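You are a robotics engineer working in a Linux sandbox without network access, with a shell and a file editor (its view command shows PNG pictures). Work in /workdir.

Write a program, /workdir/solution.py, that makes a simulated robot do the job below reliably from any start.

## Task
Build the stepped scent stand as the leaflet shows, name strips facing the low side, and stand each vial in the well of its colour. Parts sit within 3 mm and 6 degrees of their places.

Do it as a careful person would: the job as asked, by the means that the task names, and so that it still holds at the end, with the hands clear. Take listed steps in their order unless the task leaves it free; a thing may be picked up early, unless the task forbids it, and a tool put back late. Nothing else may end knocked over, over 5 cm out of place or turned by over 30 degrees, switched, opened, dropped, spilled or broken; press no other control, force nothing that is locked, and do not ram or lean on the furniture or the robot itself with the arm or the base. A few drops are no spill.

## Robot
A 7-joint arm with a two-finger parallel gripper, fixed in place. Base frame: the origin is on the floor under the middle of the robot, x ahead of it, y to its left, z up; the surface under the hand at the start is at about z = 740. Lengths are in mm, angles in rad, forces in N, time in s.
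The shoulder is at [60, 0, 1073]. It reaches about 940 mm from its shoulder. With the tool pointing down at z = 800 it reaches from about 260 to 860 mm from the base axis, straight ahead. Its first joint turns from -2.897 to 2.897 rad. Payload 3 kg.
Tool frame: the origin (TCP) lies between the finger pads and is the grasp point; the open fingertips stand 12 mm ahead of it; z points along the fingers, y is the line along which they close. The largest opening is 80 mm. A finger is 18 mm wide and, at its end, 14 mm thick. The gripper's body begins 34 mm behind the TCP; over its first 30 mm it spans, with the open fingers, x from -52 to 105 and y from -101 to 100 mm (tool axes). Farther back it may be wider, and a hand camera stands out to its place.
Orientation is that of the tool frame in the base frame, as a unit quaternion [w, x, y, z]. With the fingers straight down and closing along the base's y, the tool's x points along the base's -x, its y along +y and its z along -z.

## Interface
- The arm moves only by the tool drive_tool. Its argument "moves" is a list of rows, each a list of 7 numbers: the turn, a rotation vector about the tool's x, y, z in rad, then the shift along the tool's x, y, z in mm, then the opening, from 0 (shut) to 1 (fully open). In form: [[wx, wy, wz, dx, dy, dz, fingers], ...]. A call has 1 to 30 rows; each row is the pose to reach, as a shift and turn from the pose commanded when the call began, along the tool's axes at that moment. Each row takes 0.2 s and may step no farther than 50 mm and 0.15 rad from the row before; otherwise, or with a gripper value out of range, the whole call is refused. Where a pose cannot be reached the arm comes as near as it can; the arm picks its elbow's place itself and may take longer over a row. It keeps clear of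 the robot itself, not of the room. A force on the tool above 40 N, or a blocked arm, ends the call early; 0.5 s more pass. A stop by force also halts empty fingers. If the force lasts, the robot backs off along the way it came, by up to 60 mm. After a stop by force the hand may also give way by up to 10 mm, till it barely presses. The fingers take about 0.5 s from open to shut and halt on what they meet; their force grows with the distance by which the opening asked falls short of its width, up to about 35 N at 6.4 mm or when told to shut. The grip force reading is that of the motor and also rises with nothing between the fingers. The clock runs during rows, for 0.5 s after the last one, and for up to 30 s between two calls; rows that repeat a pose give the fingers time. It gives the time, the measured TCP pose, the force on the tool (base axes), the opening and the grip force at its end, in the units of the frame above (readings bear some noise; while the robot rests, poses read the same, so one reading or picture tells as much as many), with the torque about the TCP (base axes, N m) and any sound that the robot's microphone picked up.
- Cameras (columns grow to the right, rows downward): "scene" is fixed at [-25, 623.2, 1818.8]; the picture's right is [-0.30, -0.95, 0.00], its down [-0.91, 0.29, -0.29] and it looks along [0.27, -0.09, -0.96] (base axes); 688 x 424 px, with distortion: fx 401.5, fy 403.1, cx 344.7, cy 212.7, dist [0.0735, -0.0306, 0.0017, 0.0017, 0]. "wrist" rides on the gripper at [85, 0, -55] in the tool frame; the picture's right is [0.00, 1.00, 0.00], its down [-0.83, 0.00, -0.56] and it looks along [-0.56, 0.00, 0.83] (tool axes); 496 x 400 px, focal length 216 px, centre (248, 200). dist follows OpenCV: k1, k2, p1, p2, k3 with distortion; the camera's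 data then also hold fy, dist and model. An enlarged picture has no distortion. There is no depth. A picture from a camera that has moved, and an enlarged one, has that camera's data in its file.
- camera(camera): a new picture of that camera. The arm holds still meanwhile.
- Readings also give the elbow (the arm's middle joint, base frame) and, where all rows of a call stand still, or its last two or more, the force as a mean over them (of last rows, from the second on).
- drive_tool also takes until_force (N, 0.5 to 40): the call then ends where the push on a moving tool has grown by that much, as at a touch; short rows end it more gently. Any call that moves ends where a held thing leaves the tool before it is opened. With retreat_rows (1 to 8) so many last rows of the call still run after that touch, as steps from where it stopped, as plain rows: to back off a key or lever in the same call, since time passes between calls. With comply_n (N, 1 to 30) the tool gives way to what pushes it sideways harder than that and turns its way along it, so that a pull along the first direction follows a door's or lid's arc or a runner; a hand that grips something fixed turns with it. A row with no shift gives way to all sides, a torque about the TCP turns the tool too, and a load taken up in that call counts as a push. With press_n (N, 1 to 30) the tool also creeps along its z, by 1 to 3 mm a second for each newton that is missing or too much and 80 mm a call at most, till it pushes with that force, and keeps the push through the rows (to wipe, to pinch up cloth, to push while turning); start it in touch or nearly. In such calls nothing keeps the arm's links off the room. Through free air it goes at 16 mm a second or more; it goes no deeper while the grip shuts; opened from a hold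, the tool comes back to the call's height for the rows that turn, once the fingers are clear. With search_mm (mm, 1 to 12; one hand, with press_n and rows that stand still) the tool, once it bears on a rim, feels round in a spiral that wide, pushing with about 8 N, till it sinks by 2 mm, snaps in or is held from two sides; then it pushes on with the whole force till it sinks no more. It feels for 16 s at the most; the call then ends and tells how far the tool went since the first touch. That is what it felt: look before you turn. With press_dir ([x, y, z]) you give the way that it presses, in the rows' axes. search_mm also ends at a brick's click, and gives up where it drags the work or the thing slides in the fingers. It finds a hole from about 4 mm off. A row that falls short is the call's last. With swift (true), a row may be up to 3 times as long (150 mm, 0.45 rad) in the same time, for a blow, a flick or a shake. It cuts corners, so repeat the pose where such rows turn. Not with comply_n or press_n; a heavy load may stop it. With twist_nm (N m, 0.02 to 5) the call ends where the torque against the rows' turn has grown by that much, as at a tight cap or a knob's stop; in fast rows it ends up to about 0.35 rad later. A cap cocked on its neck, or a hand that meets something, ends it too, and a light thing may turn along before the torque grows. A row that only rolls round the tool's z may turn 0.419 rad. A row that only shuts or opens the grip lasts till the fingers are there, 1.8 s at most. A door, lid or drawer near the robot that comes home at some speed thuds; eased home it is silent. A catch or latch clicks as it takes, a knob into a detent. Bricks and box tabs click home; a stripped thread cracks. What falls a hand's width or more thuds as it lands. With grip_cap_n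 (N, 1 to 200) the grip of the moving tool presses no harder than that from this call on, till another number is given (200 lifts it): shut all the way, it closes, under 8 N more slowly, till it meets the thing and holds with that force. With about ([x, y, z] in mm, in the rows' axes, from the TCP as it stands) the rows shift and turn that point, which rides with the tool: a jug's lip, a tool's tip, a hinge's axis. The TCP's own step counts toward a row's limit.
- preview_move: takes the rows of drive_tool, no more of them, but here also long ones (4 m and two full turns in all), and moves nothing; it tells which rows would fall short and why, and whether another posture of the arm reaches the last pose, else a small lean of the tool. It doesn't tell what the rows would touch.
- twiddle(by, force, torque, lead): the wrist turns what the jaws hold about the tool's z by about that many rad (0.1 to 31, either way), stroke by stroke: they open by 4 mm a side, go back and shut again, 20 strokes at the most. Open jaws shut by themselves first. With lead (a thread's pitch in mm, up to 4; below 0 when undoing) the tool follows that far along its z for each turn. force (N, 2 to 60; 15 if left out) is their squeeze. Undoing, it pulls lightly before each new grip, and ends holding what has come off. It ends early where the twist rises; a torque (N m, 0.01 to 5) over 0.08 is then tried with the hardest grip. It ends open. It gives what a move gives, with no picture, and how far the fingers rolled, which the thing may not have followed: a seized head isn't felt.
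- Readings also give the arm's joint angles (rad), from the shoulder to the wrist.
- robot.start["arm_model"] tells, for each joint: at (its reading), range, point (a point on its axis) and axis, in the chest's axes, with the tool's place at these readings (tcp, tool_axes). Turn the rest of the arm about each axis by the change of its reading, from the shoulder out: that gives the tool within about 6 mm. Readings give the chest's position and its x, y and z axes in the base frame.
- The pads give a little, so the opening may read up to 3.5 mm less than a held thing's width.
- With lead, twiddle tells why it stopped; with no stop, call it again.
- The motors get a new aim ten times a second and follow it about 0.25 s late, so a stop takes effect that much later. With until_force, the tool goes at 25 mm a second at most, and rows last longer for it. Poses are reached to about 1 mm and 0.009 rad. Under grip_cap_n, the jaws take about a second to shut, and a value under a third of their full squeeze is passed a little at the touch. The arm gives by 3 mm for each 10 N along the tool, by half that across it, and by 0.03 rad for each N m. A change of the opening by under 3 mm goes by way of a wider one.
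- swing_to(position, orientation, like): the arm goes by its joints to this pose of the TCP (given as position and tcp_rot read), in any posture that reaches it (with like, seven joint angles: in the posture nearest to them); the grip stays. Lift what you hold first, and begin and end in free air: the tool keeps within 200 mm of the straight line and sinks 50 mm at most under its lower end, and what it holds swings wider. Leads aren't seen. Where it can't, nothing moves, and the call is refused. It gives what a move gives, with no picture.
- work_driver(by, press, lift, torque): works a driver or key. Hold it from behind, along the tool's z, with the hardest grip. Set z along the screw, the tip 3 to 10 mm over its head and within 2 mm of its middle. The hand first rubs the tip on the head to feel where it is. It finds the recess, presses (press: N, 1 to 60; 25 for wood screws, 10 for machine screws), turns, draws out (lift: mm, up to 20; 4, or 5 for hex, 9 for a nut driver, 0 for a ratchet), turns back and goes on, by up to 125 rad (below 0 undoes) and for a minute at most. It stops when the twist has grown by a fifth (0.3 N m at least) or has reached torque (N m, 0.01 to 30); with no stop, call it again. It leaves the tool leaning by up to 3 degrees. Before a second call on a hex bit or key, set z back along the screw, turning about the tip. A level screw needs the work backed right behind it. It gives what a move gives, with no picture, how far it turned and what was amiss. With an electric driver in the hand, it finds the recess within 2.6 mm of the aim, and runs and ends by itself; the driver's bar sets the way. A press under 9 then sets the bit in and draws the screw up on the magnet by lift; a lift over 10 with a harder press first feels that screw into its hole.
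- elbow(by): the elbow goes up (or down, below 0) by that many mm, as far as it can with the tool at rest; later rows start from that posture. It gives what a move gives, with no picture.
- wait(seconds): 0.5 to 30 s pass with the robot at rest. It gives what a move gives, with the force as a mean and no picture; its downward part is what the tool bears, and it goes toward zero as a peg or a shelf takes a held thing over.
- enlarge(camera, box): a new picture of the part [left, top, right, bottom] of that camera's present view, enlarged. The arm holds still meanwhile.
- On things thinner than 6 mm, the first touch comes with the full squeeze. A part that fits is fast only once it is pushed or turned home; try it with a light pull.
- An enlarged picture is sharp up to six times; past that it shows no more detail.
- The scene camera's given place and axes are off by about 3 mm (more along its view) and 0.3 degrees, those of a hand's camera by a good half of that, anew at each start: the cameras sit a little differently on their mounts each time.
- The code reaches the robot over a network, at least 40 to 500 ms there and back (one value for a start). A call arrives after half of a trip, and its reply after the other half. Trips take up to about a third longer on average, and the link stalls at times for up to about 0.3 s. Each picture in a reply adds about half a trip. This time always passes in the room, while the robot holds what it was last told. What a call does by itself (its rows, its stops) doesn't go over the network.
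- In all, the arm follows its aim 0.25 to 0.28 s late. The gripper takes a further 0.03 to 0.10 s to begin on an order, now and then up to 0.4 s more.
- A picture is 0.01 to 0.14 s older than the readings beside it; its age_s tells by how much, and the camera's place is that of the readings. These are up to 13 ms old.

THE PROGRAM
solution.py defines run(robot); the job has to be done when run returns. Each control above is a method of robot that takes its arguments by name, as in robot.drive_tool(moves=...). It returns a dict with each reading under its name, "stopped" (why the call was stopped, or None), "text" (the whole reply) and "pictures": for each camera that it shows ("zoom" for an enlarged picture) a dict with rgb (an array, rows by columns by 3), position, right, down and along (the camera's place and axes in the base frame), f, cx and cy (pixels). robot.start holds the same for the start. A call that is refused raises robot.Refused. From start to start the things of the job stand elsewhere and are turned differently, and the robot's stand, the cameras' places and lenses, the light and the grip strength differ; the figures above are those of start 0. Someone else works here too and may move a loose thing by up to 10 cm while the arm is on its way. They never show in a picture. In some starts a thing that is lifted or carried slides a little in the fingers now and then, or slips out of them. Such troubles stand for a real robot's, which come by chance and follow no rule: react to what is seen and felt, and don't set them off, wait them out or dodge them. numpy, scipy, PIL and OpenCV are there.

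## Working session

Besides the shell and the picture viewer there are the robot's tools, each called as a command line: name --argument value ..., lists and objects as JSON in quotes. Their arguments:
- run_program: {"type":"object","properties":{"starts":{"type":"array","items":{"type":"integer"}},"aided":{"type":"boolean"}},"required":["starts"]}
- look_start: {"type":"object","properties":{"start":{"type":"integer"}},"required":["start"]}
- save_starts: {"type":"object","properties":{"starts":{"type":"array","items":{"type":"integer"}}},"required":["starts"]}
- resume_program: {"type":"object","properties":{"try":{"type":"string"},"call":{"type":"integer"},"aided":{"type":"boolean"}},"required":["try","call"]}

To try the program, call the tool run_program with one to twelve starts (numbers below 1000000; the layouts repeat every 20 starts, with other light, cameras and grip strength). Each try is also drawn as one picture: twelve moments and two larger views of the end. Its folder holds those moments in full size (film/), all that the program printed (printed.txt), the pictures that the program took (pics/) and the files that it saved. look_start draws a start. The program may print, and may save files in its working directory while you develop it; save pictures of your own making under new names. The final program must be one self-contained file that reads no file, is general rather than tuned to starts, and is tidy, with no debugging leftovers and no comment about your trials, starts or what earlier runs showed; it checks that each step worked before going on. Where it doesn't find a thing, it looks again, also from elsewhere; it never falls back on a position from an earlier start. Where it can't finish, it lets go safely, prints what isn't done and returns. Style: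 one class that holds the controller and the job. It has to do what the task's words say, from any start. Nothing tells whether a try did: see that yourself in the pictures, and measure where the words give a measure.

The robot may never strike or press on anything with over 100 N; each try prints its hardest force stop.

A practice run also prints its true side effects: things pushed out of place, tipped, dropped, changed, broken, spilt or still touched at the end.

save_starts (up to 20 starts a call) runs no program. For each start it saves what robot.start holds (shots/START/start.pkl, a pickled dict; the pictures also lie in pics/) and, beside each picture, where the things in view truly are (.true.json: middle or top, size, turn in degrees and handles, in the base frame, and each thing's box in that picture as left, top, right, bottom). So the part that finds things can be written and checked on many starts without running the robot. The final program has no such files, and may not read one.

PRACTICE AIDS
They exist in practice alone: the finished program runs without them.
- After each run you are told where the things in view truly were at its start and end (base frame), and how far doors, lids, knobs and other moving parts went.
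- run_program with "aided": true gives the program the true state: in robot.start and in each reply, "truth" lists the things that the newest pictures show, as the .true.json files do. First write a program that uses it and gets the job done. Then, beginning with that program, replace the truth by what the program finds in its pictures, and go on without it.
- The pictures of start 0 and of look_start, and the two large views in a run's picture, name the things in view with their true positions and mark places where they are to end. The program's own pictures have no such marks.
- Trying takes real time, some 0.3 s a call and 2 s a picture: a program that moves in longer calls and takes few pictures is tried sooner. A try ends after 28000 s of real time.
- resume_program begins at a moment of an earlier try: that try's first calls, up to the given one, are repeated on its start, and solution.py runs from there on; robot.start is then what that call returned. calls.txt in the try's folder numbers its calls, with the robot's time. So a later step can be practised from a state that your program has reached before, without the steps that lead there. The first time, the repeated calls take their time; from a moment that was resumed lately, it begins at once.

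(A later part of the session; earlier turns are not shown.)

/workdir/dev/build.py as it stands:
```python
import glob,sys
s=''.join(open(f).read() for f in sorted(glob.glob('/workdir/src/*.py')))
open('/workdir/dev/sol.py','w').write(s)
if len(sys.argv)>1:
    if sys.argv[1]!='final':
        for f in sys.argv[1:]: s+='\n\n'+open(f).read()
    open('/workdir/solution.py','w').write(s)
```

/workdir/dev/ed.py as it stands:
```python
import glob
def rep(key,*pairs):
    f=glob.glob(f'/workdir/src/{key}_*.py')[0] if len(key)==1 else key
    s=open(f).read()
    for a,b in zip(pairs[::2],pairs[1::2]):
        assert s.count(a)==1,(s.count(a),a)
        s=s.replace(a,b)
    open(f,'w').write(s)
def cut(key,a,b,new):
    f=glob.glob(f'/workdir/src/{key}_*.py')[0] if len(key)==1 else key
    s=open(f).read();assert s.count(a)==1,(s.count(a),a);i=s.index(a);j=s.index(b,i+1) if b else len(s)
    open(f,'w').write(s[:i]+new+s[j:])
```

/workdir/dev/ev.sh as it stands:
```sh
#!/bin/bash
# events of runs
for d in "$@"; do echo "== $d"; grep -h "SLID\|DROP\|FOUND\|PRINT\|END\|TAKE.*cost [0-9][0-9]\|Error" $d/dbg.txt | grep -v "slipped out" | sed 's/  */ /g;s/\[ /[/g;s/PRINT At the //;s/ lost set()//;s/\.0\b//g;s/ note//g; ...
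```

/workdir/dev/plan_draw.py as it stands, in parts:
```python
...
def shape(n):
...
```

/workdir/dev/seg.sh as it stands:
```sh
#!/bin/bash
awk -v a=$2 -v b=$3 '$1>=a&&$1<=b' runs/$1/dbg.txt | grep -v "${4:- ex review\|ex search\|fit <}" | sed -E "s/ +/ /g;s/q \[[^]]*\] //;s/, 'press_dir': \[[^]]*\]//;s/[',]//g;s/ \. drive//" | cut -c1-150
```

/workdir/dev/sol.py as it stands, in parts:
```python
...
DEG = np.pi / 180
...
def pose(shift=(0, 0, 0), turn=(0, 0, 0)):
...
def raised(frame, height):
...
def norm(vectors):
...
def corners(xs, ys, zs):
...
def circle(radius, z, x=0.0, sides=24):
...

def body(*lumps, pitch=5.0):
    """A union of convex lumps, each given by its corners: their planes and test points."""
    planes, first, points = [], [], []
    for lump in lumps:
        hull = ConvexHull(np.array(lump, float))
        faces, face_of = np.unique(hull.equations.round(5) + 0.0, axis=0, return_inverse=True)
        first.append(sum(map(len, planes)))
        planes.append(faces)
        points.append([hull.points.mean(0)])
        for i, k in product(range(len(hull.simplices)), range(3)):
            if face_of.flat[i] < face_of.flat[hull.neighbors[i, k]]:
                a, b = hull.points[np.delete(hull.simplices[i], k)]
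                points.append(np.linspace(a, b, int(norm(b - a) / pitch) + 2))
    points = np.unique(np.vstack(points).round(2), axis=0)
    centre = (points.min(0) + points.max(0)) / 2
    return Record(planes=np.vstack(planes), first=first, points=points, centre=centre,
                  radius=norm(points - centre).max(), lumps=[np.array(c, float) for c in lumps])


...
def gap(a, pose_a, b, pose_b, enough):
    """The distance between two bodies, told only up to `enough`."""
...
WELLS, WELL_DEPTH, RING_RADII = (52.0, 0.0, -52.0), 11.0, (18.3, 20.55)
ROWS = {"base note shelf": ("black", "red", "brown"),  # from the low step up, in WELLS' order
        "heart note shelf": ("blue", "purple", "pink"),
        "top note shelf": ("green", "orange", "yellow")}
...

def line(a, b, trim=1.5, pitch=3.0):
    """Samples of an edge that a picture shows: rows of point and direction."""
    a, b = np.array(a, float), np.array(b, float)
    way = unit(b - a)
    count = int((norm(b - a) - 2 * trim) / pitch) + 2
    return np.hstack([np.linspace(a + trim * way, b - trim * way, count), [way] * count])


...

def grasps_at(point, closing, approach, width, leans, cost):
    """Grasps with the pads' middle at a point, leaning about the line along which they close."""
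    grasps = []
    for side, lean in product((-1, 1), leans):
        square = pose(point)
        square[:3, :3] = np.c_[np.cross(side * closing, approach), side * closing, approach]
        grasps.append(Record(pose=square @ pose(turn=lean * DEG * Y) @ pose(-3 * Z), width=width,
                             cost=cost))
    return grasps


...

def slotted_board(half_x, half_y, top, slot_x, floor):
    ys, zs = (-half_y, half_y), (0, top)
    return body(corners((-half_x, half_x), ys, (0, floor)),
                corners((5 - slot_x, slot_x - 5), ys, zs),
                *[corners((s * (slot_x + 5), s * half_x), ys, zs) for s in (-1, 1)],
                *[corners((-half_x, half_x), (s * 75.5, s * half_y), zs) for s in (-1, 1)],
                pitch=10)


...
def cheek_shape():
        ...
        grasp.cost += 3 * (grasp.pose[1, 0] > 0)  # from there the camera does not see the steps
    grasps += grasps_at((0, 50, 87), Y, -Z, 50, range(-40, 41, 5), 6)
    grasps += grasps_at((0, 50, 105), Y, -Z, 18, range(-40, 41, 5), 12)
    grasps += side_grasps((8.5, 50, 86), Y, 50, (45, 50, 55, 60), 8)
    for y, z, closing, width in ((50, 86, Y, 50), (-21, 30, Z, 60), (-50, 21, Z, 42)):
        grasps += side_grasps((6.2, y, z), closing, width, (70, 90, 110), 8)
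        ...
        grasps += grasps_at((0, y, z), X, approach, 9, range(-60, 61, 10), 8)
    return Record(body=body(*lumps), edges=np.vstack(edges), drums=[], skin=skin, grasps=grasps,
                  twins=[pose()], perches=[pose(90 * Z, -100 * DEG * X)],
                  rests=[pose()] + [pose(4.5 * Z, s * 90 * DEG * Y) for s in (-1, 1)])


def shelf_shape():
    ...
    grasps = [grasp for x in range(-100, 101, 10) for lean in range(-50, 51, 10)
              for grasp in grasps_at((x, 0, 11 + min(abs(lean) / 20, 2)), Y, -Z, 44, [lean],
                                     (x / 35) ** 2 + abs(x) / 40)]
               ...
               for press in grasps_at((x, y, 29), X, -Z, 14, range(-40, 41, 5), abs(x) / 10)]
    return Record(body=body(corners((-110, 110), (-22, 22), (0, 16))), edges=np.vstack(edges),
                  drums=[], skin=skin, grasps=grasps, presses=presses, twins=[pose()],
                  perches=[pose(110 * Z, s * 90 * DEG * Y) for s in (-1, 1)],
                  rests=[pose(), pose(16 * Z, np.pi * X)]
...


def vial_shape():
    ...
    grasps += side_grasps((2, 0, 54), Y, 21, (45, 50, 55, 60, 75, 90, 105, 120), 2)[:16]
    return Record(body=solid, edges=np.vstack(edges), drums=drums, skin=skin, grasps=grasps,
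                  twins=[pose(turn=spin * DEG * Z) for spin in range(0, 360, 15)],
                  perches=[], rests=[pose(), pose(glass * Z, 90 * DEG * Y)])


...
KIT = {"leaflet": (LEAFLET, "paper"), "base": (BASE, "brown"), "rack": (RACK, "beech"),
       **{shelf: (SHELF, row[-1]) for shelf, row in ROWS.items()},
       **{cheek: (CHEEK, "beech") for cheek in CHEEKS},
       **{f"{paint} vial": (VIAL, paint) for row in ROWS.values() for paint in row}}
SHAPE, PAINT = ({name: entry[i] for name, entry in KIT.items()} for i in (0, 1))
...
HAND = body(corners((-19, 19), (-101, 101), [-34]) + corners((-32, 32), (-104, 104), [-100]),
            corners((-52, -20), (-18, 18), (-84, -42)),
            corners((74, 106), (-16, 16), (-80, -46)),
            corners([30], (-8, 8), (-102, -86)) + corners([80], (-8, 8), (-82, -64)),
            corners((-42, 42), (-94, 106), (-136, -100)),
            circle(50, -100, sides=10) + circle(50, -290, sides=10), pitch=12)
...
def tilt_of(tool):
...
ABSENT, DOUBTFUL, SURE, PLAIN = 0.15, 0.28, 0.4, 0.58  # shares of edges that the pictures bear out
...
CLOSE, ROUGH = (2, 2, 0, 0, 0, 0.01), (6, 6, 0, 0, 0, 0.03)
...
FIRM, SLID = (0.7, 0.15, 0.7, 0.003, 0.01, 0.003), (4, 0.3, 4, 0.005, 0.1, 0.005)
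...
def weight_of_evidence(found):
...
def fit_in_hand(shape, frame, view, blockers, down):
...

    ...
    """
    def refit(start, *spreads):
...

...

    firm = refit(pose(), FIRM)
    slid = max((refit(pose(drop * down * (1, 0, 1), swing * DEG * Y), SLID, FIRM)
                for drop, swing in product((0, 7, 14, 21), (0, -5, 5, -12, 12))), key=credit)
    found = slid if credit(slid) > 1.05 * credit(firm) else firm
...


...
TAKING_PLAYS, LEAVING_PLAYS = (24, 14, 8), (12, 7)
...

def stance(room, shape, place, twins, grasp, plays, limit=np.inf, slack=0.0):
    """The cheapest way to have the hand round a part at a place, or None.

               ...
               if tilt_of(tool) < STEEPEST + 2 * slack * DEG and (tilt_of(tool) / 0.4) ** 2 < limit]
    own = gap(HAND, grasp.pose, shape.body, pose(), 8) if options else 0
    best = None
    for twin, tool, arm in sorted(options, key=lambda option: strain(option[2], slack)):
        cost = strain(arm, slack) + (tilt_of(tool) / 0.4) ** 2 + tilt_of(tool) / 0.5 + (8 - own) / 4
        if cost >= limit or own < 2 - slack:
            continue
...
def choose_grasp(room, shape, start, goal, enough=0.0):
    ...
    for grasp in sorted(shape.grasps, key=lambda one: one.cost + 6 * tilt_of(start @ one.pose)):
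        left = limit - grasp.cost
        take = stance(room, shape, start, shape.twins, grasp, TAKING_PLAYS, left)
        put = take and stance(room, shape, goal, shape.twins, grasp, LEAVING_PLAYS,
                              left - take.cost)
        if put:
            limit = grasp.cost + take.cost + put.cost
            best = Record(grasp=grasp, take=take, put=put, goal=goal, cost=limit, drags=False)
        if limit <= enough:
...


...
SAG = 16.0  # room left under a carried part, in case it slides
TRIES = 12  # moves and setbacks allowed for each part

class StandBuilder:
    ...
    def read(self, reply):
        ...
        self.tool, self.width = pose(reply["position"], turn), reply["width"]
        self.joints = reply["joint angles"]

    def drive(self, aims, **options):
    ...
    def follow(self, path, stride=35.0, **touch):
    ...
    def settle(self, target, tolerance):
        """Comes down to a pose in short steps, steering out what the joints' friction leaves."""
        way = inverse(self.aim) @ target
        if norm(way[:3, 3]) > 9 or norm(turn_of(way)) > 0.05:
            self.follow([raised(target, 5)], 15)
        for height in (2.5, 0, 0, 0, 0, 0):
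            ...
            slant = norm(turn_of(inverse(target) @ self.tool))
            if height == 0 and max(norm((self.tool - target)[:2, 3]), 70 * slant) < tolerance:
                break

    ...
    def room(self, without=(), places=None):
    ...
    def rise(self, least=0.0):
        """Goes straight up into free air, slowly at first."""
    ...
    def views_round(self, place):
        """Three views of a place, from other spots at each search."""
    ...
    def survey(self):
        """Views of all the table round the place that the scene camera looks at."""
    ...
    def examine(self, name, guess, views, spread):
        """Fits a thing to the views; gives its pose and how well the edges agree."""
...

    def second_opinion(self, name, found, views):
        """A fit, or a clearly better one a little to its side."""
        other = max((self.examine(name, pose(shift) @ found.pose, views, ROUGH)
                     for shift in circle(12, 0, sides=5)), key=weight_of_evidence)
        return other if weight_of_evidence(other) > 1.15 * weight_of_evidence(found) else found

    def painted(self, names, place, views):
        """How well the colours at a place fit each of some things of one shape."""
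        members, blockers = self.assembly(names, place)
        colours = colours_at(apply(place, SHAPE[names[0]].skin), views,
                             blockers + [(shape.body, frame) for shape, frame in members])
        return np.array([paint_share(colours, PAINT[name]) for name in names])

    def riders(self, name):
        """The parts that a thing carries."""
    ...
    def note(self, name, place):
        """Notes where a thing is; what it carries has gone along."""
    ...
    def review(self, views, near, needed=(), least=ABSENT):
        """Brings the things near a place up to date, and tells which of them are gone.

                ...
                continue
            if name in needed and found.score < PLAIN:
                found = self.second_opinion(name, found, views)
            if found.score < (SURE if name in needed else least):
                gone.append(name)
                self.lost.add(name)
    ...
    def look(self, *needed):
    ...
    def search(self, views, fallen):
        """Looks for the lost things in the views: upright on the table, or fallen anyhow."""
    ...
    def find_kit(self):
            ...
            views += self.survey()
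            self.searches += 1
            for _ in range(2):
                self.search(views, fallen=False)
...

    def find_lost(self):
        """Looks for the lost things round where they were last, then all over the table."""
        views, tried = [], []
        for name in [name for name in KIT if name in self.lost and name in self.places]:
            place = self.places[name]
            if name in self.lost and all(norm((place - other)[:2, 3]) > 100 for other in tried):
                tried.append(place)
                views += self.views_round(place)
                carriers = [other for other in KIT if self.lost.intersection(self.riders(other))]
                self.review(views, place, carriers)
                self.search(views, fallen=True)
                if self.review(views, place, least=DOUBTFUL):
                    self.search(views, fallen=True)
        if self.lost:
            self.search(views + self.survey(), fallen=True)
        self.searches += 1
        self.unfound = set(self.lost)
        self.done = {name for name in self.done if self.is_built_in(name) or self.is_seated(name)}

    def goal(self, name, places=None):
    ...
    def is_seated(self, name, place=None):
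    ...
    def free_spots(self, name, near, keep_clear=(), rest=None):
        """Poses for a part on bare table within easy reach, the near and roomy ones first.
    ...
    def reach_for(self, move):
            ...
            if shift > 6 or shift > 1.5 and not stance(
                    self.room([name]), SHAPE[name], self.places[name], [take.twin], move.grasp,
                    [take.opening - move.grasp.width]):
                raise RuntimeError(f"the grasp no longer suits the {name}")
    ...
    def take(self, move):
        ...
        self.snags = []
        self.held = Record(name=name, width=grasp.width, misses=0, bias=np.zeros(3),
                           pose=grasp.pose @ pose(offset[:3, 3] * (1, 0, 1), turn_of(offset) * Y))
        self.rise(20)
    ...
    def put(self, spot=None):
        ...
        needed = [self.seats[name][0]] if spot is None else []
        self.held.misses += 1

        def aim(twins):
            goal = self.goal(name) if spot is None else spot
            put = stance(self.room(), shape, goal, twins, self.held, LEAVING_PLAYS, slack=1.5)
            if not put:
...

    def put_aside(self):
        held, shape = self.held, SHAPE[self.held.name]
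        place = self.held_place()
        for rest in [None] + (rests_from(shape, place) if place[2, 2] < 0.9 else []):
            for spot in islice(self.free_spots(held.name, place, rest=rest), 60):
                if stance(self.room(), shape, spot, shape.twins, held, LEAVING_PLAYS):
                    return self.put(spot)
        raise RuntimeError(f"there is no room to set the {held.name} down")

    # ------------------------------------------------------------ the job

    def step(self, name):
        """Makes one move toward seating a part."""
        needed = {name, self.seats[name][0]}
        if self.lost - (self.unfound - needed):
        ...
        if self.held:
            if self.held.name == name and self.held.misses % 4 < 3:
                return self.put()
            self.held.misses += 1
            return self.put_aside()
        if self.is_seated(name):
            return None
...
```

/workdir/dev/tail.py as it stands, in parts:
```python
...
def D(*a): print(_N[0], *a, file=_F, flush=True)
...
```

View /workdir/view/a.png

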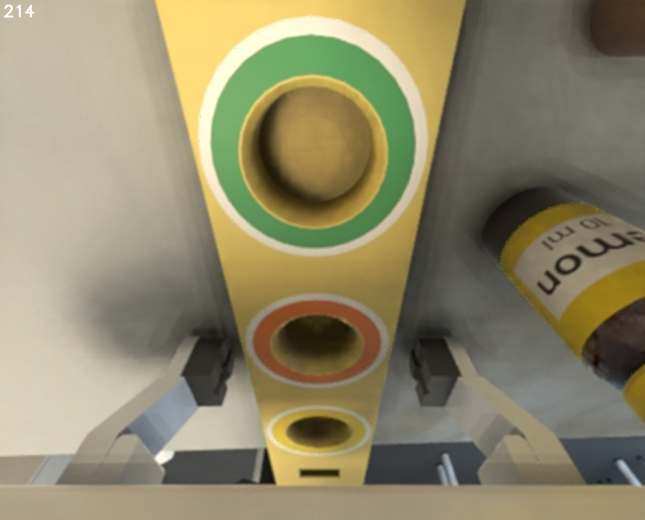

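```bash
cd /workdir && git mv 2>/dev/null; cd dev && PYTHONPATH=. python3 - <<'E'
from ed import *
rep('b',"(x, 0, 11 + min(abs(lean) / 20, 2))","(x, 0, 12 + min(abs(lean) / 20, 1.5))")
rep('e','''    own = gap(HAND, grasp.pose, shape.body, pose(), 8) if options else 0
''','',
" + tilt_of(tool) / 0.5 + (8 - own) / 4\n        if cost >= limit or own < 2 - slack:"," + tilt_of(tool) / 0.5\n        if cost >= limit:",
"def stance(room, shape, place,","def stance(room, place,",
'''        left = limit - grasp.cost
        take = stance(room, shape, start, shape.twins, grasp, TAKING_PLAYS, left)
        put = take and stance(room, shape, goal, shape.twins, grasp, LEAVING_PLAYS,
                              left - take.cost)
        if put:
            limit = grasp.cost + take.cost + put.cost
''','''        left = limit - grasp.cost
        take = stance(room, start, shape.twins, grasp, TAKING_PLAYS, left)
        put = take and stance(room, goal, shape.twins, grasp, LEAVING_PLAYS, left - take.cost)
        if put:
            limit = grasp.cost + take.cost + put.cost
''')
rep('b','def slotted_board(','''def clear_of_hand(grasps, solid):
    """The grasps at which the hand's body clears the part; a narrow gap adds to the cost."""
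    gaps = [gap(HAND, grasp.pose, solid, pose(), 8) for grasp in grasps]
    return [Record(pose=grasp.pose, width=grasp.width, cost=grasp.cost + (8 - space) / 2)
            for grasp, space in zip(grasps, gaps) if space >= 2]


def slotted_board(''',
'''    return Record(body=body(*lumps), edges=np.vstack(edges), drums=[], skin=skin, grasps=grasps,
                  twins=[pose()], perches=[pose(90 * Z, -100 * DEG * X)],
''','''    solid = body(*lumps)
    return Record(body=solid, edges=np.vstack(edges), drums=[], skin=skin, twins=[pose()],
                  grasps=clear_of_hand(grasps, solid), perches=[pose(90 * Z, -100 * DEG * X)],
''',
'''    return Record(body=body(corners((-110, 110), (-22, 22), (0, 16))), edges=np.vstack(edges),
                  drums=[], skin=skin, grasps=grasps, presses=presses, twins=[pose()],
''','''    solid = body(corners((-110, 110), (-22, 22), (0, 16)))
    return Record(body=solid, edges=np.vstack(edges), drums=[], skin=skin, twins=[pose()],
                  grasps=clear_of_hand(grasps, solid), presses=clear_of_hand(presses, solid),
''',
'''drums=drums, skin=skin, grasps=grasps,
                  twins=[pose(turn=spin * DEG * Z) for spin in range(0, 360, 15)],
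                  perches=[], rests''','''drums=drums, skin=skin,
                  twins=[pose(turn=spin * DEG * Z) for spin in range(0, 360, 15)],
                  grasps=clear_of_hand(grasps, solid), perches=[],
                  rests''')
cut('f','    def second_opinion(','    def painted(','''    def second_opinion(self, name, found, views):
        """A fit, or a clearly better one a little to its side or one well farther along."""
        beside = circle(12, 0, sides=5) if found.score < PLAIN else []
        along = [x * found.pose[:3, 0] for x in WELLS if x and name in ("base", *ROWS)]
        for shifts in (beside, along):
            fits = [self.examine(name, pose(shift) @ found.pose, views, ROUGH) for shift in shifts]
            better = [other for other in fits if other.amount > 35
                      and weight_of_evidence(other) > 1.15 * weight_of_evidence(found)]
            found = max(better, key=weight_of_evidence, default=found)
        return found

''')
rep('f','if name in needed and found.score < PLAIN:','if name in needed:',
'''            if found.score < (SURE if name in needed else least):
''','''            unseated = name in needed and name in self.done and not self.is_seated(name, found.pose)
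            if unseated or found.score < (SURE if name in needed else least):
''',
'''        self.joints = reply["joint angles"]
''','''        self.joints, self.push = reply["joint angles"], norm(reply["wrist_force"])
''',
'''"""Comes down to a pose in short steps, steering out what the joints' friction leaves."""''',
'''"""Comes down to a pose, or to a touch, steering out what the joints' friction leaves."""''',
"self.follow([raised(target, 5)], 15)","self.follow([raised(target, 5)], 15, until_force=6)",
'''            if height == 0 and max(norm((self.tool - target)[:2, 3]), 70 * slant) < tolerance:
''','''            miss = max(norm((self.tool - target)[:2, 3]), 70 * slant)
            if self.push > 7 or height == 0 and miss < tolerance:
''',
'''                    self.room([name]), SHAPE[name], self.places[name], [take.twin], move.grasp,
''','''                    self.room([name]), self.places[name], [take.twin], move.grasp,
''',
"stance(self.room(), shape, goal,","stance(self.room(), goal,",
"stance(self.room(), shape, spot,","stance(self.room(), spot,",
'''        self.held = Record(name=name, width=grasp.width, misses=0, bias=np.zeros(3),
''','''        self.held = Record(name=name, width=grasp.width, misses=0, bias=np.zeros(3), tried=[],
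''',
'''            for spot in islice(self.free_spots(held.name, place, rest=rest), 60):
''','''            for spot in islice(self.free_spots(held.name, place, held.tried, rest), 60):
''',
'''                    return self.put(spot)
''','''                    held.tried = [(shape.body, spot)]
                    return self.put(spot)
        held.tried = []
''',
'''    def put_aside(self):
''','''    def put_aside(self):
        """Sets the held part down on a free spot other than the one tried last."""
''',
'''        self.held.misses += 1

        def aim''','''
        def aim''',
'''            if self.held.name == name and self.held.misses % 4 < 3:
                return self.put()
            self.held.misses += 1
            return self.put_aside()
''','''            return self.put_again(name)
''',
'''    # ------------------------------------------------------------ the job

    def step(''','''    def put_again(self, name):
        """Goes on after a miss: the second calls for a search, the third for a new grasp."""
        self.held.misses += 1
        self.rise()
        self.look()
        if self.held.name != name or self.held.misses % 5 == 4:
            self.put_aside()
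        elif self.held.misses % 5 == 2:
            self.lost.add("base")
        else:
            self.put()

    # ------------------------------------------------------------ the job

    def step(''')
rep('d',"product((0, 7, 14, 21), (0, -5, 5, -12, 12))), key=credit)","slides), key=credit)",
"    firm = refit(pose(), FIRM)\n","    firm = refit(pose(), FIRM)\n    slides = [*product((0, 7, 14, 21), (0, -5, 5, -12, 12)), (0, -20), (0, 20)]\n")
E
cd /workdir; mv src/b_parts.py src/c_parts.py; mv src/c_arm.py src/b_arm.py; python3 dev/build.py; awk 'length>100' dev/sol.py; export OMP_NUM_THREADS=1; (python3 dev/t8.py 0 1 2 3 4 5 6 7 8 9 > /tmp/a.txt 2>&1 & python3 dev/t8.py 10 11 12 13 14 15 16 17 18 19 > /tmp/b.txt 2>&1; wait; cat /tmp/a.txt /tmp/b.txt)
```

```text
Traceback (most recent call last):
  File "/workdir/dev/t8.py", line 2, in <module>
    from plan_draw import *
  File "/workdir/dev/plan_draw.py", line 1, in <module>
    from ds import *
  File "/workdir/dev/ds.py", line 3, in <module>
    from sol import *
  File "/workdir/dev/sol.py", line 143, in <module>
    line(np.multiply(a, (1, side, 1)), np.multiply(b, (1, side, 1)), trim=0, pitch=1)
    ^^^^
NameError: name 'line' is not defined. Did you mean: 'slice'?
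Traceback (most recent call last):
  File "/workdir/dev/t8.py", line 2, in <module>
    from plan_draw import *
  File "/workdir/dev/plan_draw.py", line 1, in <module>
    from ds import *
  File "/workdir/dev/ds.py", line 3, in <module>
    from sol import *
  File "/workdir/dev/sol.py", line 143, in <module>
    line(np.multiply(a, (1, side, 1)), np.multiply(b, (1, side, 1)), trim=0, pitch=1)
    ^^^^
NameError: name 'line' is not defined. Did you mean: 'slice'?
```

```bash
cd /workdir/dev && PYTHONPATH=. python3 - <<'E'
from ed import *
s=open('/workdir/src/c_parts.py').read();i=s.index('def line(');j=s.index('def grasps_at(')
blk=s[i:j];open('/workdir/src/c_parts.py','w').write(s[:i]+s[j:])
rep('a','def body(',blk+'def body(')
rep('f','TRIES = 12','TRIES = 15','needed = {name, self.seats[name][0]}','needed = {name, self.seats[name][0], "base"}')
E
cd /workdir; python3 dev/build.py; awk 'length>100' dev/sol.py; export OMP_NUM_THREADS=1; (python3 dev/t8.py 0 1 2 3 4 5 6 7 8 9 > /tmp/a.txt 2>&1 & python3 dev/t8.py 10 11 12 13 14 15 16 17 18 19 > /tmp/b.txt 2>&1; wait; cat /tmp/a.txt /tmp/b.txt)
```

```text
0  5+7s
1 fir:16/30 6+8s
2  5+6s
3 DRAG-hea:6/25 6+12s
4 top:15/10 6+9s
5 top:12/0 yel:13/40 7+9s
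6 PARK-bro:0/0 5+9s
7  5+8s
8 pin:9/20 5+8s
9 PARK-top:1/0 PARK-fir:6/10 fir:14/20 pur:10/30 pin:7/20(!sp4 b0.86 t0.4) 10+13s
10  4+6s
11  3+6s
12 PARK-top:2/0 PARK-pin:25/50 sec:9/20 fir:30/50 9+11s
13 top:7/0 4+7s
14  4+7s
15  5+9s
16 top:15/0 gre:7/25 5+8s
17 DRAG-top:0/0 bla:10/30 5+13s
18 fir:9/30 top:11/20 14+8s
19 PARK-bro:16/30 sec:9/0(!sp4 b1.29 t0.0) blu:15/40 7+10s
```

```bash
cd /workdir; cp dev/keep/run023.py dev/sol.py; export OMP_NUM_THREADS=1; (python3 dev/t8.py 1 3 4 5 9 > /tmp/a.txt 2>&1 & python3 dev/t8.py 12 16 17 18 19 > /tmp/b.txt 2>&1; wait; cat /tmp/a.txt /tmp/b.txt); python3 dev/build.py
```

```text
1 fir:16/30 8+9s
3 DRAG-hea:6/25 7+15s
4 top:17/10 6+9s
5 top:12/0 yel:13/40 8+9s
9 PARK-top:1/0 PARK-fir:6/10 fir:14/20 pur:10/30 pin:7/20(!sp4 b0.86 t0.4) 12+13s
12 PARK-top:2/0 PARK-pin:25/50 sec:9/20 fir:30/50 11+13s
16 top:15/0 gre:7/25 6+9s
17 DRAG-top:0/0 bla:10/30 6+14s
18 fir:9/30 top:11/20 16+8s
19 PARK-bro:16/30 sec:9/0(!sp4 b1.29 t0.0) blu:15/40 7+10s
```

```bash
cd /workdir; cat > dev/pp.py <<'E'
_P = dict(cheek=0, shelf=0, vial=0.0)
_B1 = _B
class _B(_B1):
    seen = ()
    def put(s, spot=None):
        if not hasattr(s, 'rng'): s.rng = np.random.default_rng(int(abs(s.robot.start['position'][0]) * 10))
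        n = s.held.name
        if spot is not None or n in s.seen: return super().put(spot)
        s.seen += (n,); h = s.held; g = s.goal(n); u = s.rng.random(); sg = s.rng.choice([-1, 1])
        if u < .3:
            s.note('base', s.places['base'] @ pose(sg * s.rng.choice([40, 52]) * X)); D('DROP alias', n)
        elif n in ROWS: h.bias = sg * 30 * g[:3, 0]; D('DROP pivot', n, sg)
        elif u < .6:
            a = s.rng.uniform(0, 6.3); h.bias = 8 * np.array([np.cos(a), np.sin(a), 0]); D('DROP bias', n)
        try: return super().put(spot)
        finally: h.bias = np.zeros(3)
E
python3 dev/build.py dev/tail.py dev/chaos.py dev/pp.py
```

```text
(no output)
```

run_program --starts '[68,70,102]' --aided true

```text
start 68: the program ran to its end; ended at 1213 s after 561 calls; force stops 0; side effects: none; picture: runs/025_start68/film.png
truly, at the start (base frame, mm): slotted base middle [577.0, 390.0, 751.0], turned 53.0 degrees; stepped cheek middle [749.0, 270.0, 799.0], turned -31.0 degrees; stepped cheek middle [804.0, 237.0, 799.0], turned -31.0 degrees; base note shelf middle [358.0, 547.0, 748.0], turned 54.0 degrees; brown scent vial middle [525.0, 206.0, 772.0], turned 86.0 degrees; red scent vial middle [668.0, -28.0, 772.0], turned 103.0 degrees; black scent vial middle [338.0, 303.0, 772.0], turned -93.0 degrees; heart note shelf middle [240.0, 662.0, 748.0], turned -146.0 degrees; pink scent vial middle [450.0, 290.0, 772.0], turned -169.0 degrees; purple scent vial middle [694.0, 14.0, 772.0], turned -22.0 degrees; blue scent vial middle [392.0, 282.0, 772.0], turned 145.0 degrees; top note shelf middle [441.0, 507.0, 748.0], turned 49.0 degrees; yellow scent vial middle [443.0, 234.0, 772.0], turned 44.0 degrees; orange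 scent vial middle [615.0, 174.0, 772.0], turned -60.0 degrees; green scent vial middle [346.0, 395.0, 772.0], turned -113.0 degrees
truly, at the end (base frame, mm): slotted base middle [576.0, 389.0, 751.0], turned 54.0 degrees; stepped cheek middle [522.0, 316.0, 805.0], turned 54.0 degrees; stepped cheek middle [631.0, 464.0, 805.0], turned 54.0 degrees; base note shelf middle [616.0, 360.0, 784.0], turned 54.0 degrees; brown scent vial middle [585.0, 319.0, 813.0], turned 79.0 degrees; red scent vial middle [615.0, 361.0, 813.0], turned 83.0 degrees; black scent vial middle [646.0, 402.0, 813.0], turned -177.0 degrees; heart note shelf middle [576.0, 390.0, 818.0], turned 53.0 degrees; pink scent vial middle [544.0, 348.0, 847.0], turned -88.0 degrees; purple scent vial middle [577.0, 390.0, 847.0], turned -73.0 degrees; blue scent vial middle [607.0, 431.0, 847.0], turned 63.0 degrees; top note shelf middle [536.0, 419.0, 852.0], turned 54.0 degrees; yellow scent vial middle [506.0, 378.0, 881.0], turned 50.0 degrees; orange scent vial middle [537.0, 419.0, 881.0], turned -37.0 degrees; green scent vial middle [567.0, 462.0, 881.0], turned -133.0 degrees; leaflet middle [745.0, 648.0, 873.0], turned -46.0 degrees

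start 70: the program ran to its end; ended at 1332 s after 597 calls; force stops 0; side effects: none; picture: runs/025_start70/film.png
truly, at the start (base frame, mm): slotted base middle [324.0, 427.0, 751.0], turned 120.0 degrees; stepped cheek middle [590.0, 416.0, 799.0], turned -43.0 degrees; stepped cheek middle [637.0, 372.0, 799.0], turned -43.0 degrees; base note shelf middle [212.0, 690.0, 748.0], turned 48.0 degrees; brown scent vial middle [588.0, 163.0, 772.0], turned 34.0 degrees; red scent vial middle [542.0, 617.0, 772.0], turned 144.0 degrees; black scent vial middle [423.0, 267.0, 772.0], turned 172.0 degrees; heart note shelf middle [205.0, 830.0, 748.0], turned -138.0 degrees; pink scent vial middle [462.0, 609.0, 772.0], turned -43.0 degrees; purple scent vial middle [521.0, 442.0, 772.0], turned -36.0 degrees; blue scent vial middle [553.0, 203.0, 772.0], turned 107.0 degrees; top note shelf middle [251.0, 619.0, 748.0], turned 48.0 degrees; yellow scent vial middle [711.0, 352.0, 772.0], turned -95.0 degrees; orange scent vial middle [425.0, 201.0, 772.0], turned 156.0 degrees; green scent vial middle [507.0, 332.0, 772.0], turned 115.0 degrees
truly, at the end (base frame, mm): slotted base middle [324.0, 427.0, 751.0], turned 121.0 degrees; stepped cheek middle [370.0, 347.0, 805.0], turned 120.0 degrees; stepped cheek middle [277.0, 506.0, 805.0], turned 121.0 degrees; base note shelf middle [230.0, 672.0, 748.0], turned 53.0 degrees; brown scent vial middle [588.0, 163.0, 772.0], turned 34.0 degrees; red scent vial middle [542.0, 617.0, 772.0], turned 144.0 degrees; black scent vial middle [423.0, 267.0, 772.0], turned 172.0 degrees; heart note shelf middle [205.0, 830.0, 748.0], turned -138.0 degrees; pink scent vial middle [462.0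, 609.0, 772.0], turned -43.0 degrees; purple scent vial middle [521.0, 442.0, 772.0], turned -36.0 degrees; blue scent vial middle [553.0, 203.0, 772.0], turned 107.0 degrees; top note shelf middle [252.0, 618.0, 748.0], turned 49.0 degrees; yellow scent vial middle [711.0, 352.0, 772.0], turned -95.0 degrees; orange scent vial middle [425.0, 201.0, 772.0], turned 156.0 degrees; green scent vial middle [507.0, 332.0, 772.0], turned 115.0 degrees; votive middle [-44.0, 819.0, 754.0], turned -45.0 degrees

start 102: the program ran to its end; ended at 1020 s after 533 calls; force stops 0; side effects: none; picture: runs/025_start102/film.png
truly, at the start (base frame, mm): slotted base middle [436.0, 414.0, 751.0], turned 53.0 degrees; stepped cheek middle [594.0, 258.0, 799.0], turned -46.0 degrees; stepped cheek middle [639.0, 212.0, 799.0], turned -46.0 degrees; base note shelf middle [249.0, 580.0, 748.0], turned 51.0 degrees; brown scent vial middle [547.0, 41.0, 772.0], turned -119.0 degrees; red scent vial middle [296.0, 273.0, 772.0], turned -17.0 degrees; black scent vial middle [160.0, 429.0, 772.0], turned -105.0 degrees; heart note shelf middle [46.0, 630.0, 748.0], turned -123.0 degrees; pink scent vial middle [478.0, 111.0, 772.0], turned -146.0 degrees; purple scent vial middle [378.0, 235.0, 772.0], turned -50.0 degrees; blue scent vial middle [464.0, 7.0, 772.0], turned -132.0 degrees; top note shelf middle [305.0, 487.0, 748.0], turned 44.0 degrees; yellow scent vial middle [566.0, 311.0, 772.0], turned 167.0 degrees; orange scent vial middle [621.0, 109.0, 772.0], turned -94.0 degrees; green scent vial middle [560.0, -12.0, 772.0], turned 143.0 degrees; cheek rack middle [617.0, 235.0, 749.0], turned -46.0 degrees
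truly, at the end (base frame, mm): slotted base middle [434.0, 412.0, 751.0], turned 54.0 degrees; stepped cheek middle [489.0, 487.0, 805.0], turned 54.0 degrees; base note shelf middle [474.0, 383.0, 784.0], turned 54.0 degrees; brown scent vial middle [443.0, 342.0, 813.0], turned -140.0 degrees; red scent vial middle [474.0, 383.0, 813.0], turned -84.0 degrees; black scent vial middle [504.0, 425.0, 813.0], turned 158.0 degrees; heart note shelf middle [435.0, 413.0, 818.0], turned 54.0 degrees; pink scent vial middle [404.0, 371.0, 847.0], turned 162.0 degrees; purple scent vial middle [435.0, 413.0, 847.0], turned -161.0 degrees; blue scent vial middle [466.0, 455.0, 847.0], turned -168.0 degrees; top note shelf middle [394.0, 442.0, 852.0], turned 54.0 degrees; orange scent vial middle [395.0, 443.0, 881.0], turned -56.0 degrees; green scent vial middle [426.0, 485.0, 881.0], turned -149.0 degrees; leaflet middle [685.0, 565.0, 873.0], turned -45.0 degrees; cheek rack middle [617.0, 235.0, 749.0], turned -46.0 degrees
```

```bash
cd /workdir; cp dev/keep/run023.py solution.py; dev/ev.sh runs/025_*
```

```text
== runs/025_start102
41 DROP bias second cheek
55 second cheek: the second cheek does not go in.
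83 DROP bias first cheek
98 first cheek: the first cheek does not go in.
100 SLID 0.62 134 [-0.2 0.1 0.7] [0.3 -2.3 -0. ]
127 DROP pivot base shelf -1
141 base shelf: the base shelf does not go in.
143 SLID 0.82 246 [-0.8 -0.1 -0.5] [-0.1 9.2 -0.2]
170 DROP pivot heart shelf 1
182 SLID 0.87 213 [-0.1 -0.2 0. ] [0. -14.4 -0.2]
182 heart shelf: the heart shelf does not go in.
208 DROP alias top shelf
231 DROP bias green vial
245 green vial: the green vial does not go in.
299 DROP alias yellow vial
301 yellow vial: not seen where it was: top shelf.
307 FOUND ['top shelf' [395 443 844] [0 0 1]] 11s
354 DROP alias purple vial
357 purple vial: not seen where it was: heart shelf green vial.
363 FOUND ['heart shelf' [435 413 810] [0 0 1] 'green vial' [426 485 849] [0 0 1]] 21s
414 DROP bias black vial
431 black vial: the black vial does not go in.
465 DROP alias red vial
467 red vial: not seen where it was: base shelf blue vial pink vial.
474 FOUND ['pink vial' [404 372 815] [0 0 1] 'base shelf' [474 384 776] [0 0 1] 'blue vial' [466 456 815] [0 0 1]] 31s
501 DROP alias brown vial
503 brown vial: not seen where it was: base shelf blue vial purple vial green vial.
510 FOUND ['purple vial' [435 413 815] [0 0 1] 'green vial' [426 485 849] [0 0 1] 'base shelf' [474 384 776] [0 0 1] 'blue vial' [466 455 815] [0 0 1]
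533 PRINT The stand is built and filled.
533 END real 1034 cpu 192
== runs/025_start68
35 DROP bias second cheek
46 second cheek: the second cheek does not go in.
48 SLID 0.69 121 [0.3 -0.1 -1.6] [0.1 -5.1 0.2]
80 DROP bias first cheek
91 first cheek: the first cheek does not go in.
93 SLID 0.65 130 [-0.3 -0.1 -1. ] [0.2 -4.8 -0. ]
118 DROP pivot base shelf -1
129 base shelf: the base shelf does not go in.
131 SLID 0.79 244 [-0.9 0.3 -0. ] [0. 9.4 -0. ]
156 DROP pivot heart shelf -1
169 SLID 0.74 202 [-1.1 -0.1 -0.3] [-0.1 17.4 -0.1]
169 heart shelf: the heart shelf does not go in.
194 DROP alias top shelf
244 DROP bias orange vial
256 orange vial: the orange vial does not go in.
283 DROP bias yellow vial
285 SLID 0.63 97 [0.4 0.4 9.1] [-0.1 0.9 -0. ]
294 yellow vial: the yellow vial does not go in.
296 SLID 0.67 94 [0.2 -0.1 -0.7] [-0. -2.7 0. ]
345 DROP alias purple vial
347 purple vial: not seen where it was: heart shelf pink vial green vial.
359 FOUND ['green vial' [567 462 849] [0 0 1] 'pink vial' [451 290 740] [0 0 1] 'heart shelf' [577 390 810] [0 0 1]] 40s
394 FOUND ['pink vial' [444 291 740] [0 0 1]] 9s
409 DROP bias pink vial
421 pink vial: the pink vial does not go in.
452 DROP bias black vial
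466 black vial: the black vial does not go in.
493 DROP alias red vial
495 red vial: not seen where it was: base shelf blue vial.
502 FOUND ['base shelf' [616 361 776] [-0 0 1] 'blue vial' [608 432 815] [0 0 1]] 24s
527 DROP alias brown vial
529 brown vial: not seen where it was: base shelf blue vial purple vial green vial.
537 FOUND ['purple vial' [577 390 815] [0 0 1] 'base shelf' [616 361 776] [-0 0 1] 'green vial' [567 462 849] [-0 0 1] 'blue vial' [608 432 815] [0 0 
561 PRINT The stand is built and filled.
561 END real 1211 cpu 214
== runs/025_start70
71 DROP alias first cheek
74 first cheek: not seen where it was: second cheek.
82 FOUND ['second cheek' [277 506 750] [-0 -0 1]] 9s
109 DROP alias base shelf
144 FOUND ['base shelf' [230 672 740] [-0 -0 1]] lost {'second cheek' 'first cheek'} 46s
183 FOUND ['first cheek' [371 346 750] [-0.02 0 1]] lost {'second cheek'} 58s
183 second cheek: not found: second cheek.
215 FOUND [] lost {'second cheek'} 36s
597 PRINT Not done: second cheek first cheek base shelf heart shelf top shelf green vial orange vial yellow vial blue vial purple vial pink vial black
597 END real 1155 cpu 505
```

```bash
cd /workdir; dev/seg.sh 025_start70 109 135 "vial\|^[0-9]* *\. \|settled\|fit <\|leaflet\|top n\|heart\|rack" | awk '{k=$1" "$3" "$4" "$5; sub(/\[.*/,"",k); if(c[k]++<3)print}' | cut -c1-100 | head -32; for d in runs/018_* runs/021_* runs/023_*; do awk '/ TAKE /{p=0} / PUT .*(cheek|shelf) seat/{p=1} p&&/ex review base \[/{print}' $d/dbg.txt; done | grep -o "\] 0\.[0-9]* [0-9]*" | sort | head -12 | tr '\n' ' '
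```

```text
109 DROP alias base note shelf
109 PUT base note shelf seat
110 PRINT At the base note shelf: the base note shelf slipped out.
117 ex review base [303.7 461.8 739.6] 0.36 312 paint 0.71/0 [-0.2 1.2 0. ] [ 0. -0. 0.3]
117 ex <genexpr> base note shelf [230. 672.5 739.6] 0.74 793 paint 0.69/0 [-0.9 0.1 0. ] [-0. -0. 0.
117 ex <genexpr> base note shelf [198.7 631. 739.6] 0.49 833 paint 0.42/0 [-0.3 -1.3 0. ] [ 0. -0. 0
117 ex <genexpr> base note shelf [261.5 714.2 739.6] 0.46 698 paint 0.67/0 [ 0.5 -0.2 0. ] [-0. -0. 
117 ex second_opinion base note shelf [198.7 631. 739.6] 0.49 834 paint 0.42/0 [-0.1 0.1 0. ] [ 0. -
117 ex second_opinion base note shelf [261.5 714.1 739.6] 0.46 696 paint 0.49/0 [0.2 0.2 0. ] [-0. -
117 ex second_opinion base note shelf [198.5 631. 755.6] 0.37 355 paint 0.56/0 [-0. 0.1 0. ] [-0. -0
117 ex <genexpr> first cheek [276.7 507.5 739.6] 0.45 295 paint 1.00/0 [-0.2 -0.9 -0. ] [-0. 0. -1.7
117 ex <genexpr> first cheek [249.7 494. 739.6] 0.21 251 paint 0.74/0 [-1.3 -0.4 0. ] [ 0. -0. -0.7]
117 ex <genexpr> first cheek [292.4 511.8 739.6] 0.23 306 paint 0.75/0 [ 1.4 -2.6 -0. ] [0. 0. 1.3]
117 ex second_opinion first cheek [280.3 509.6 739.6] 0.39 298 paint 1.00/0 [-8.4 2.1 -0. ] [ 0. -0.
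117 ex second_opinion first cheek [289.5 514.4 739.6] 0.22 314 paint 0.93/0 [ 9.1 -4.5 0. ] [-0. 0. 
117 ex second_opinion first cheek [274.9 506.4 739.6] 0.33 288 paint 1.00/0 [ 7.9 -8.1 -0. ] [-0. 0.
117 ex <genexpr> second cheek [521.8 779.9 831. ] 0.27 190 paint 0.00/0 [ 3.1 -4.3 -12.9] [-4.8 -3.8
117 ex <genexpr> second cheek [487. 837.6 818.7] 0.21 242 paint 0.00/0 [ -1.7 -6. -22.6] [-2.6 3.2 1
117 ex <genexpr> second cheek [488.2 836.8 818.7] 0.22 239 paint 0.00/0 [ 0.6 -6.6 -25.6] [-4.2 3.6 
117 ex review base [304. 461.3 739.6] 0.29 437 paint 0.66/0 [0.2 0.6 0. ] [ 0. -0. 0.2]
117 ex review base note shelf [230. 672.5 739.6] 0.74 793 paint 1.00/0 [-0. 0. 0.] [-0. -0. 0.]
] 0.49 381 ] 0.50 498 ] 0.53 473 ] 0.53 478 ] 0.53 486 ] 0.54 1823 ] 0.54 475 ] 0.55 378 ] 0.56 482 ] 0.57 139 ] 0.57 563 ] 0.58 561 
```

```bash
cd /workdir/dev && PYTHONPATH=. python3 - <<'E'
from ed import *
cut('f','    def find_lost(','        self.searches += 1\n        self.unfound','''    def find_lost(self):
        """Looks for the lost things round where they were last, then all over the table."""
        def go_through(views, near):
            carriers = [name for name in KIT if self.lost.intersection(self.riders(name))]
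            self.review(views, near, ["base", *carriers])
            self.search(views, fallen=True)
            if self.review(views, near, least=DOUBTFUL):
                self.search(views, fallen=True)

        views, tried = [], []
        for name in [name for name in KIT if name in self.lost and name in self.places]:
            place = self.places[name]
            if name in self.lost and all(norm((place - other)[:2, 3]) > 100 for other in tried):
                tried.append(place)
                views += self.views_round(place)
                go_through(views, place)
        if self.lost:
            go_through(views + self.survey(), self.places["base"])
''')
E
cd /workdir; python3 dev/build.py; OMP_NUM_THREADS=1 python3 dev/t20.py 025_start70:110 025_start70:183 024_start70:229 024_start70:393 023_start109:471 023_start109:508; dev/ev.sh runs/022_* | grep -i "black\|==" | head -20
```

```text
025_start70:110 ('base', [324, 427, 740], 1.0) ('second che', [277, 506, 750], 1.0) ('first chee', [371, 348, 750], 1.0) ('base note ', [230, 672, 740], 1.0)   38s
025_start70:183 ('base', [324, 427, 740], 1.0) ('second che', [277, 506, 750], 1.0)   30s
024_start70:229 ('orange via', [449, 297, 751], -0.0)   8s
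024_start70:393 ('pink vial', [406, 459, 777], -0.4)   9s
023_start109:471   11s
023_start109:508   10s
== runs/022_start67
269 DROP black vial [633.2 112.6 850.4]
277 FOUND ['black vial' [608 55 740] [-0 0 1]] 5s
== runs/022_start68
465 PRINT Not done: first cheek base shelf heart shelf top shelf green vial orange vial yellow vial blue vial purple vial pink vial black vial red via
== runs/022_start70
642 DROP black vial [342.4 498.4 872.3]
681 FOUND [] lost {'black vial'} 15s
681 black vial: not found: black vial.
783 FOUND ['black vial' [23 865 751] [-1 -0 0]] 6s
== runs/022_start75
633 PRINT Not done: second cheek first cheek base shelf heart shelf top shelf green vial orange vial yellow vial blue vial purple vial pink vial black
```

```bash
cd /workdir; python3 dev/build.py dev/tail.py; awk 'length>100' dev/sol.py
```

```text
(no output)
```

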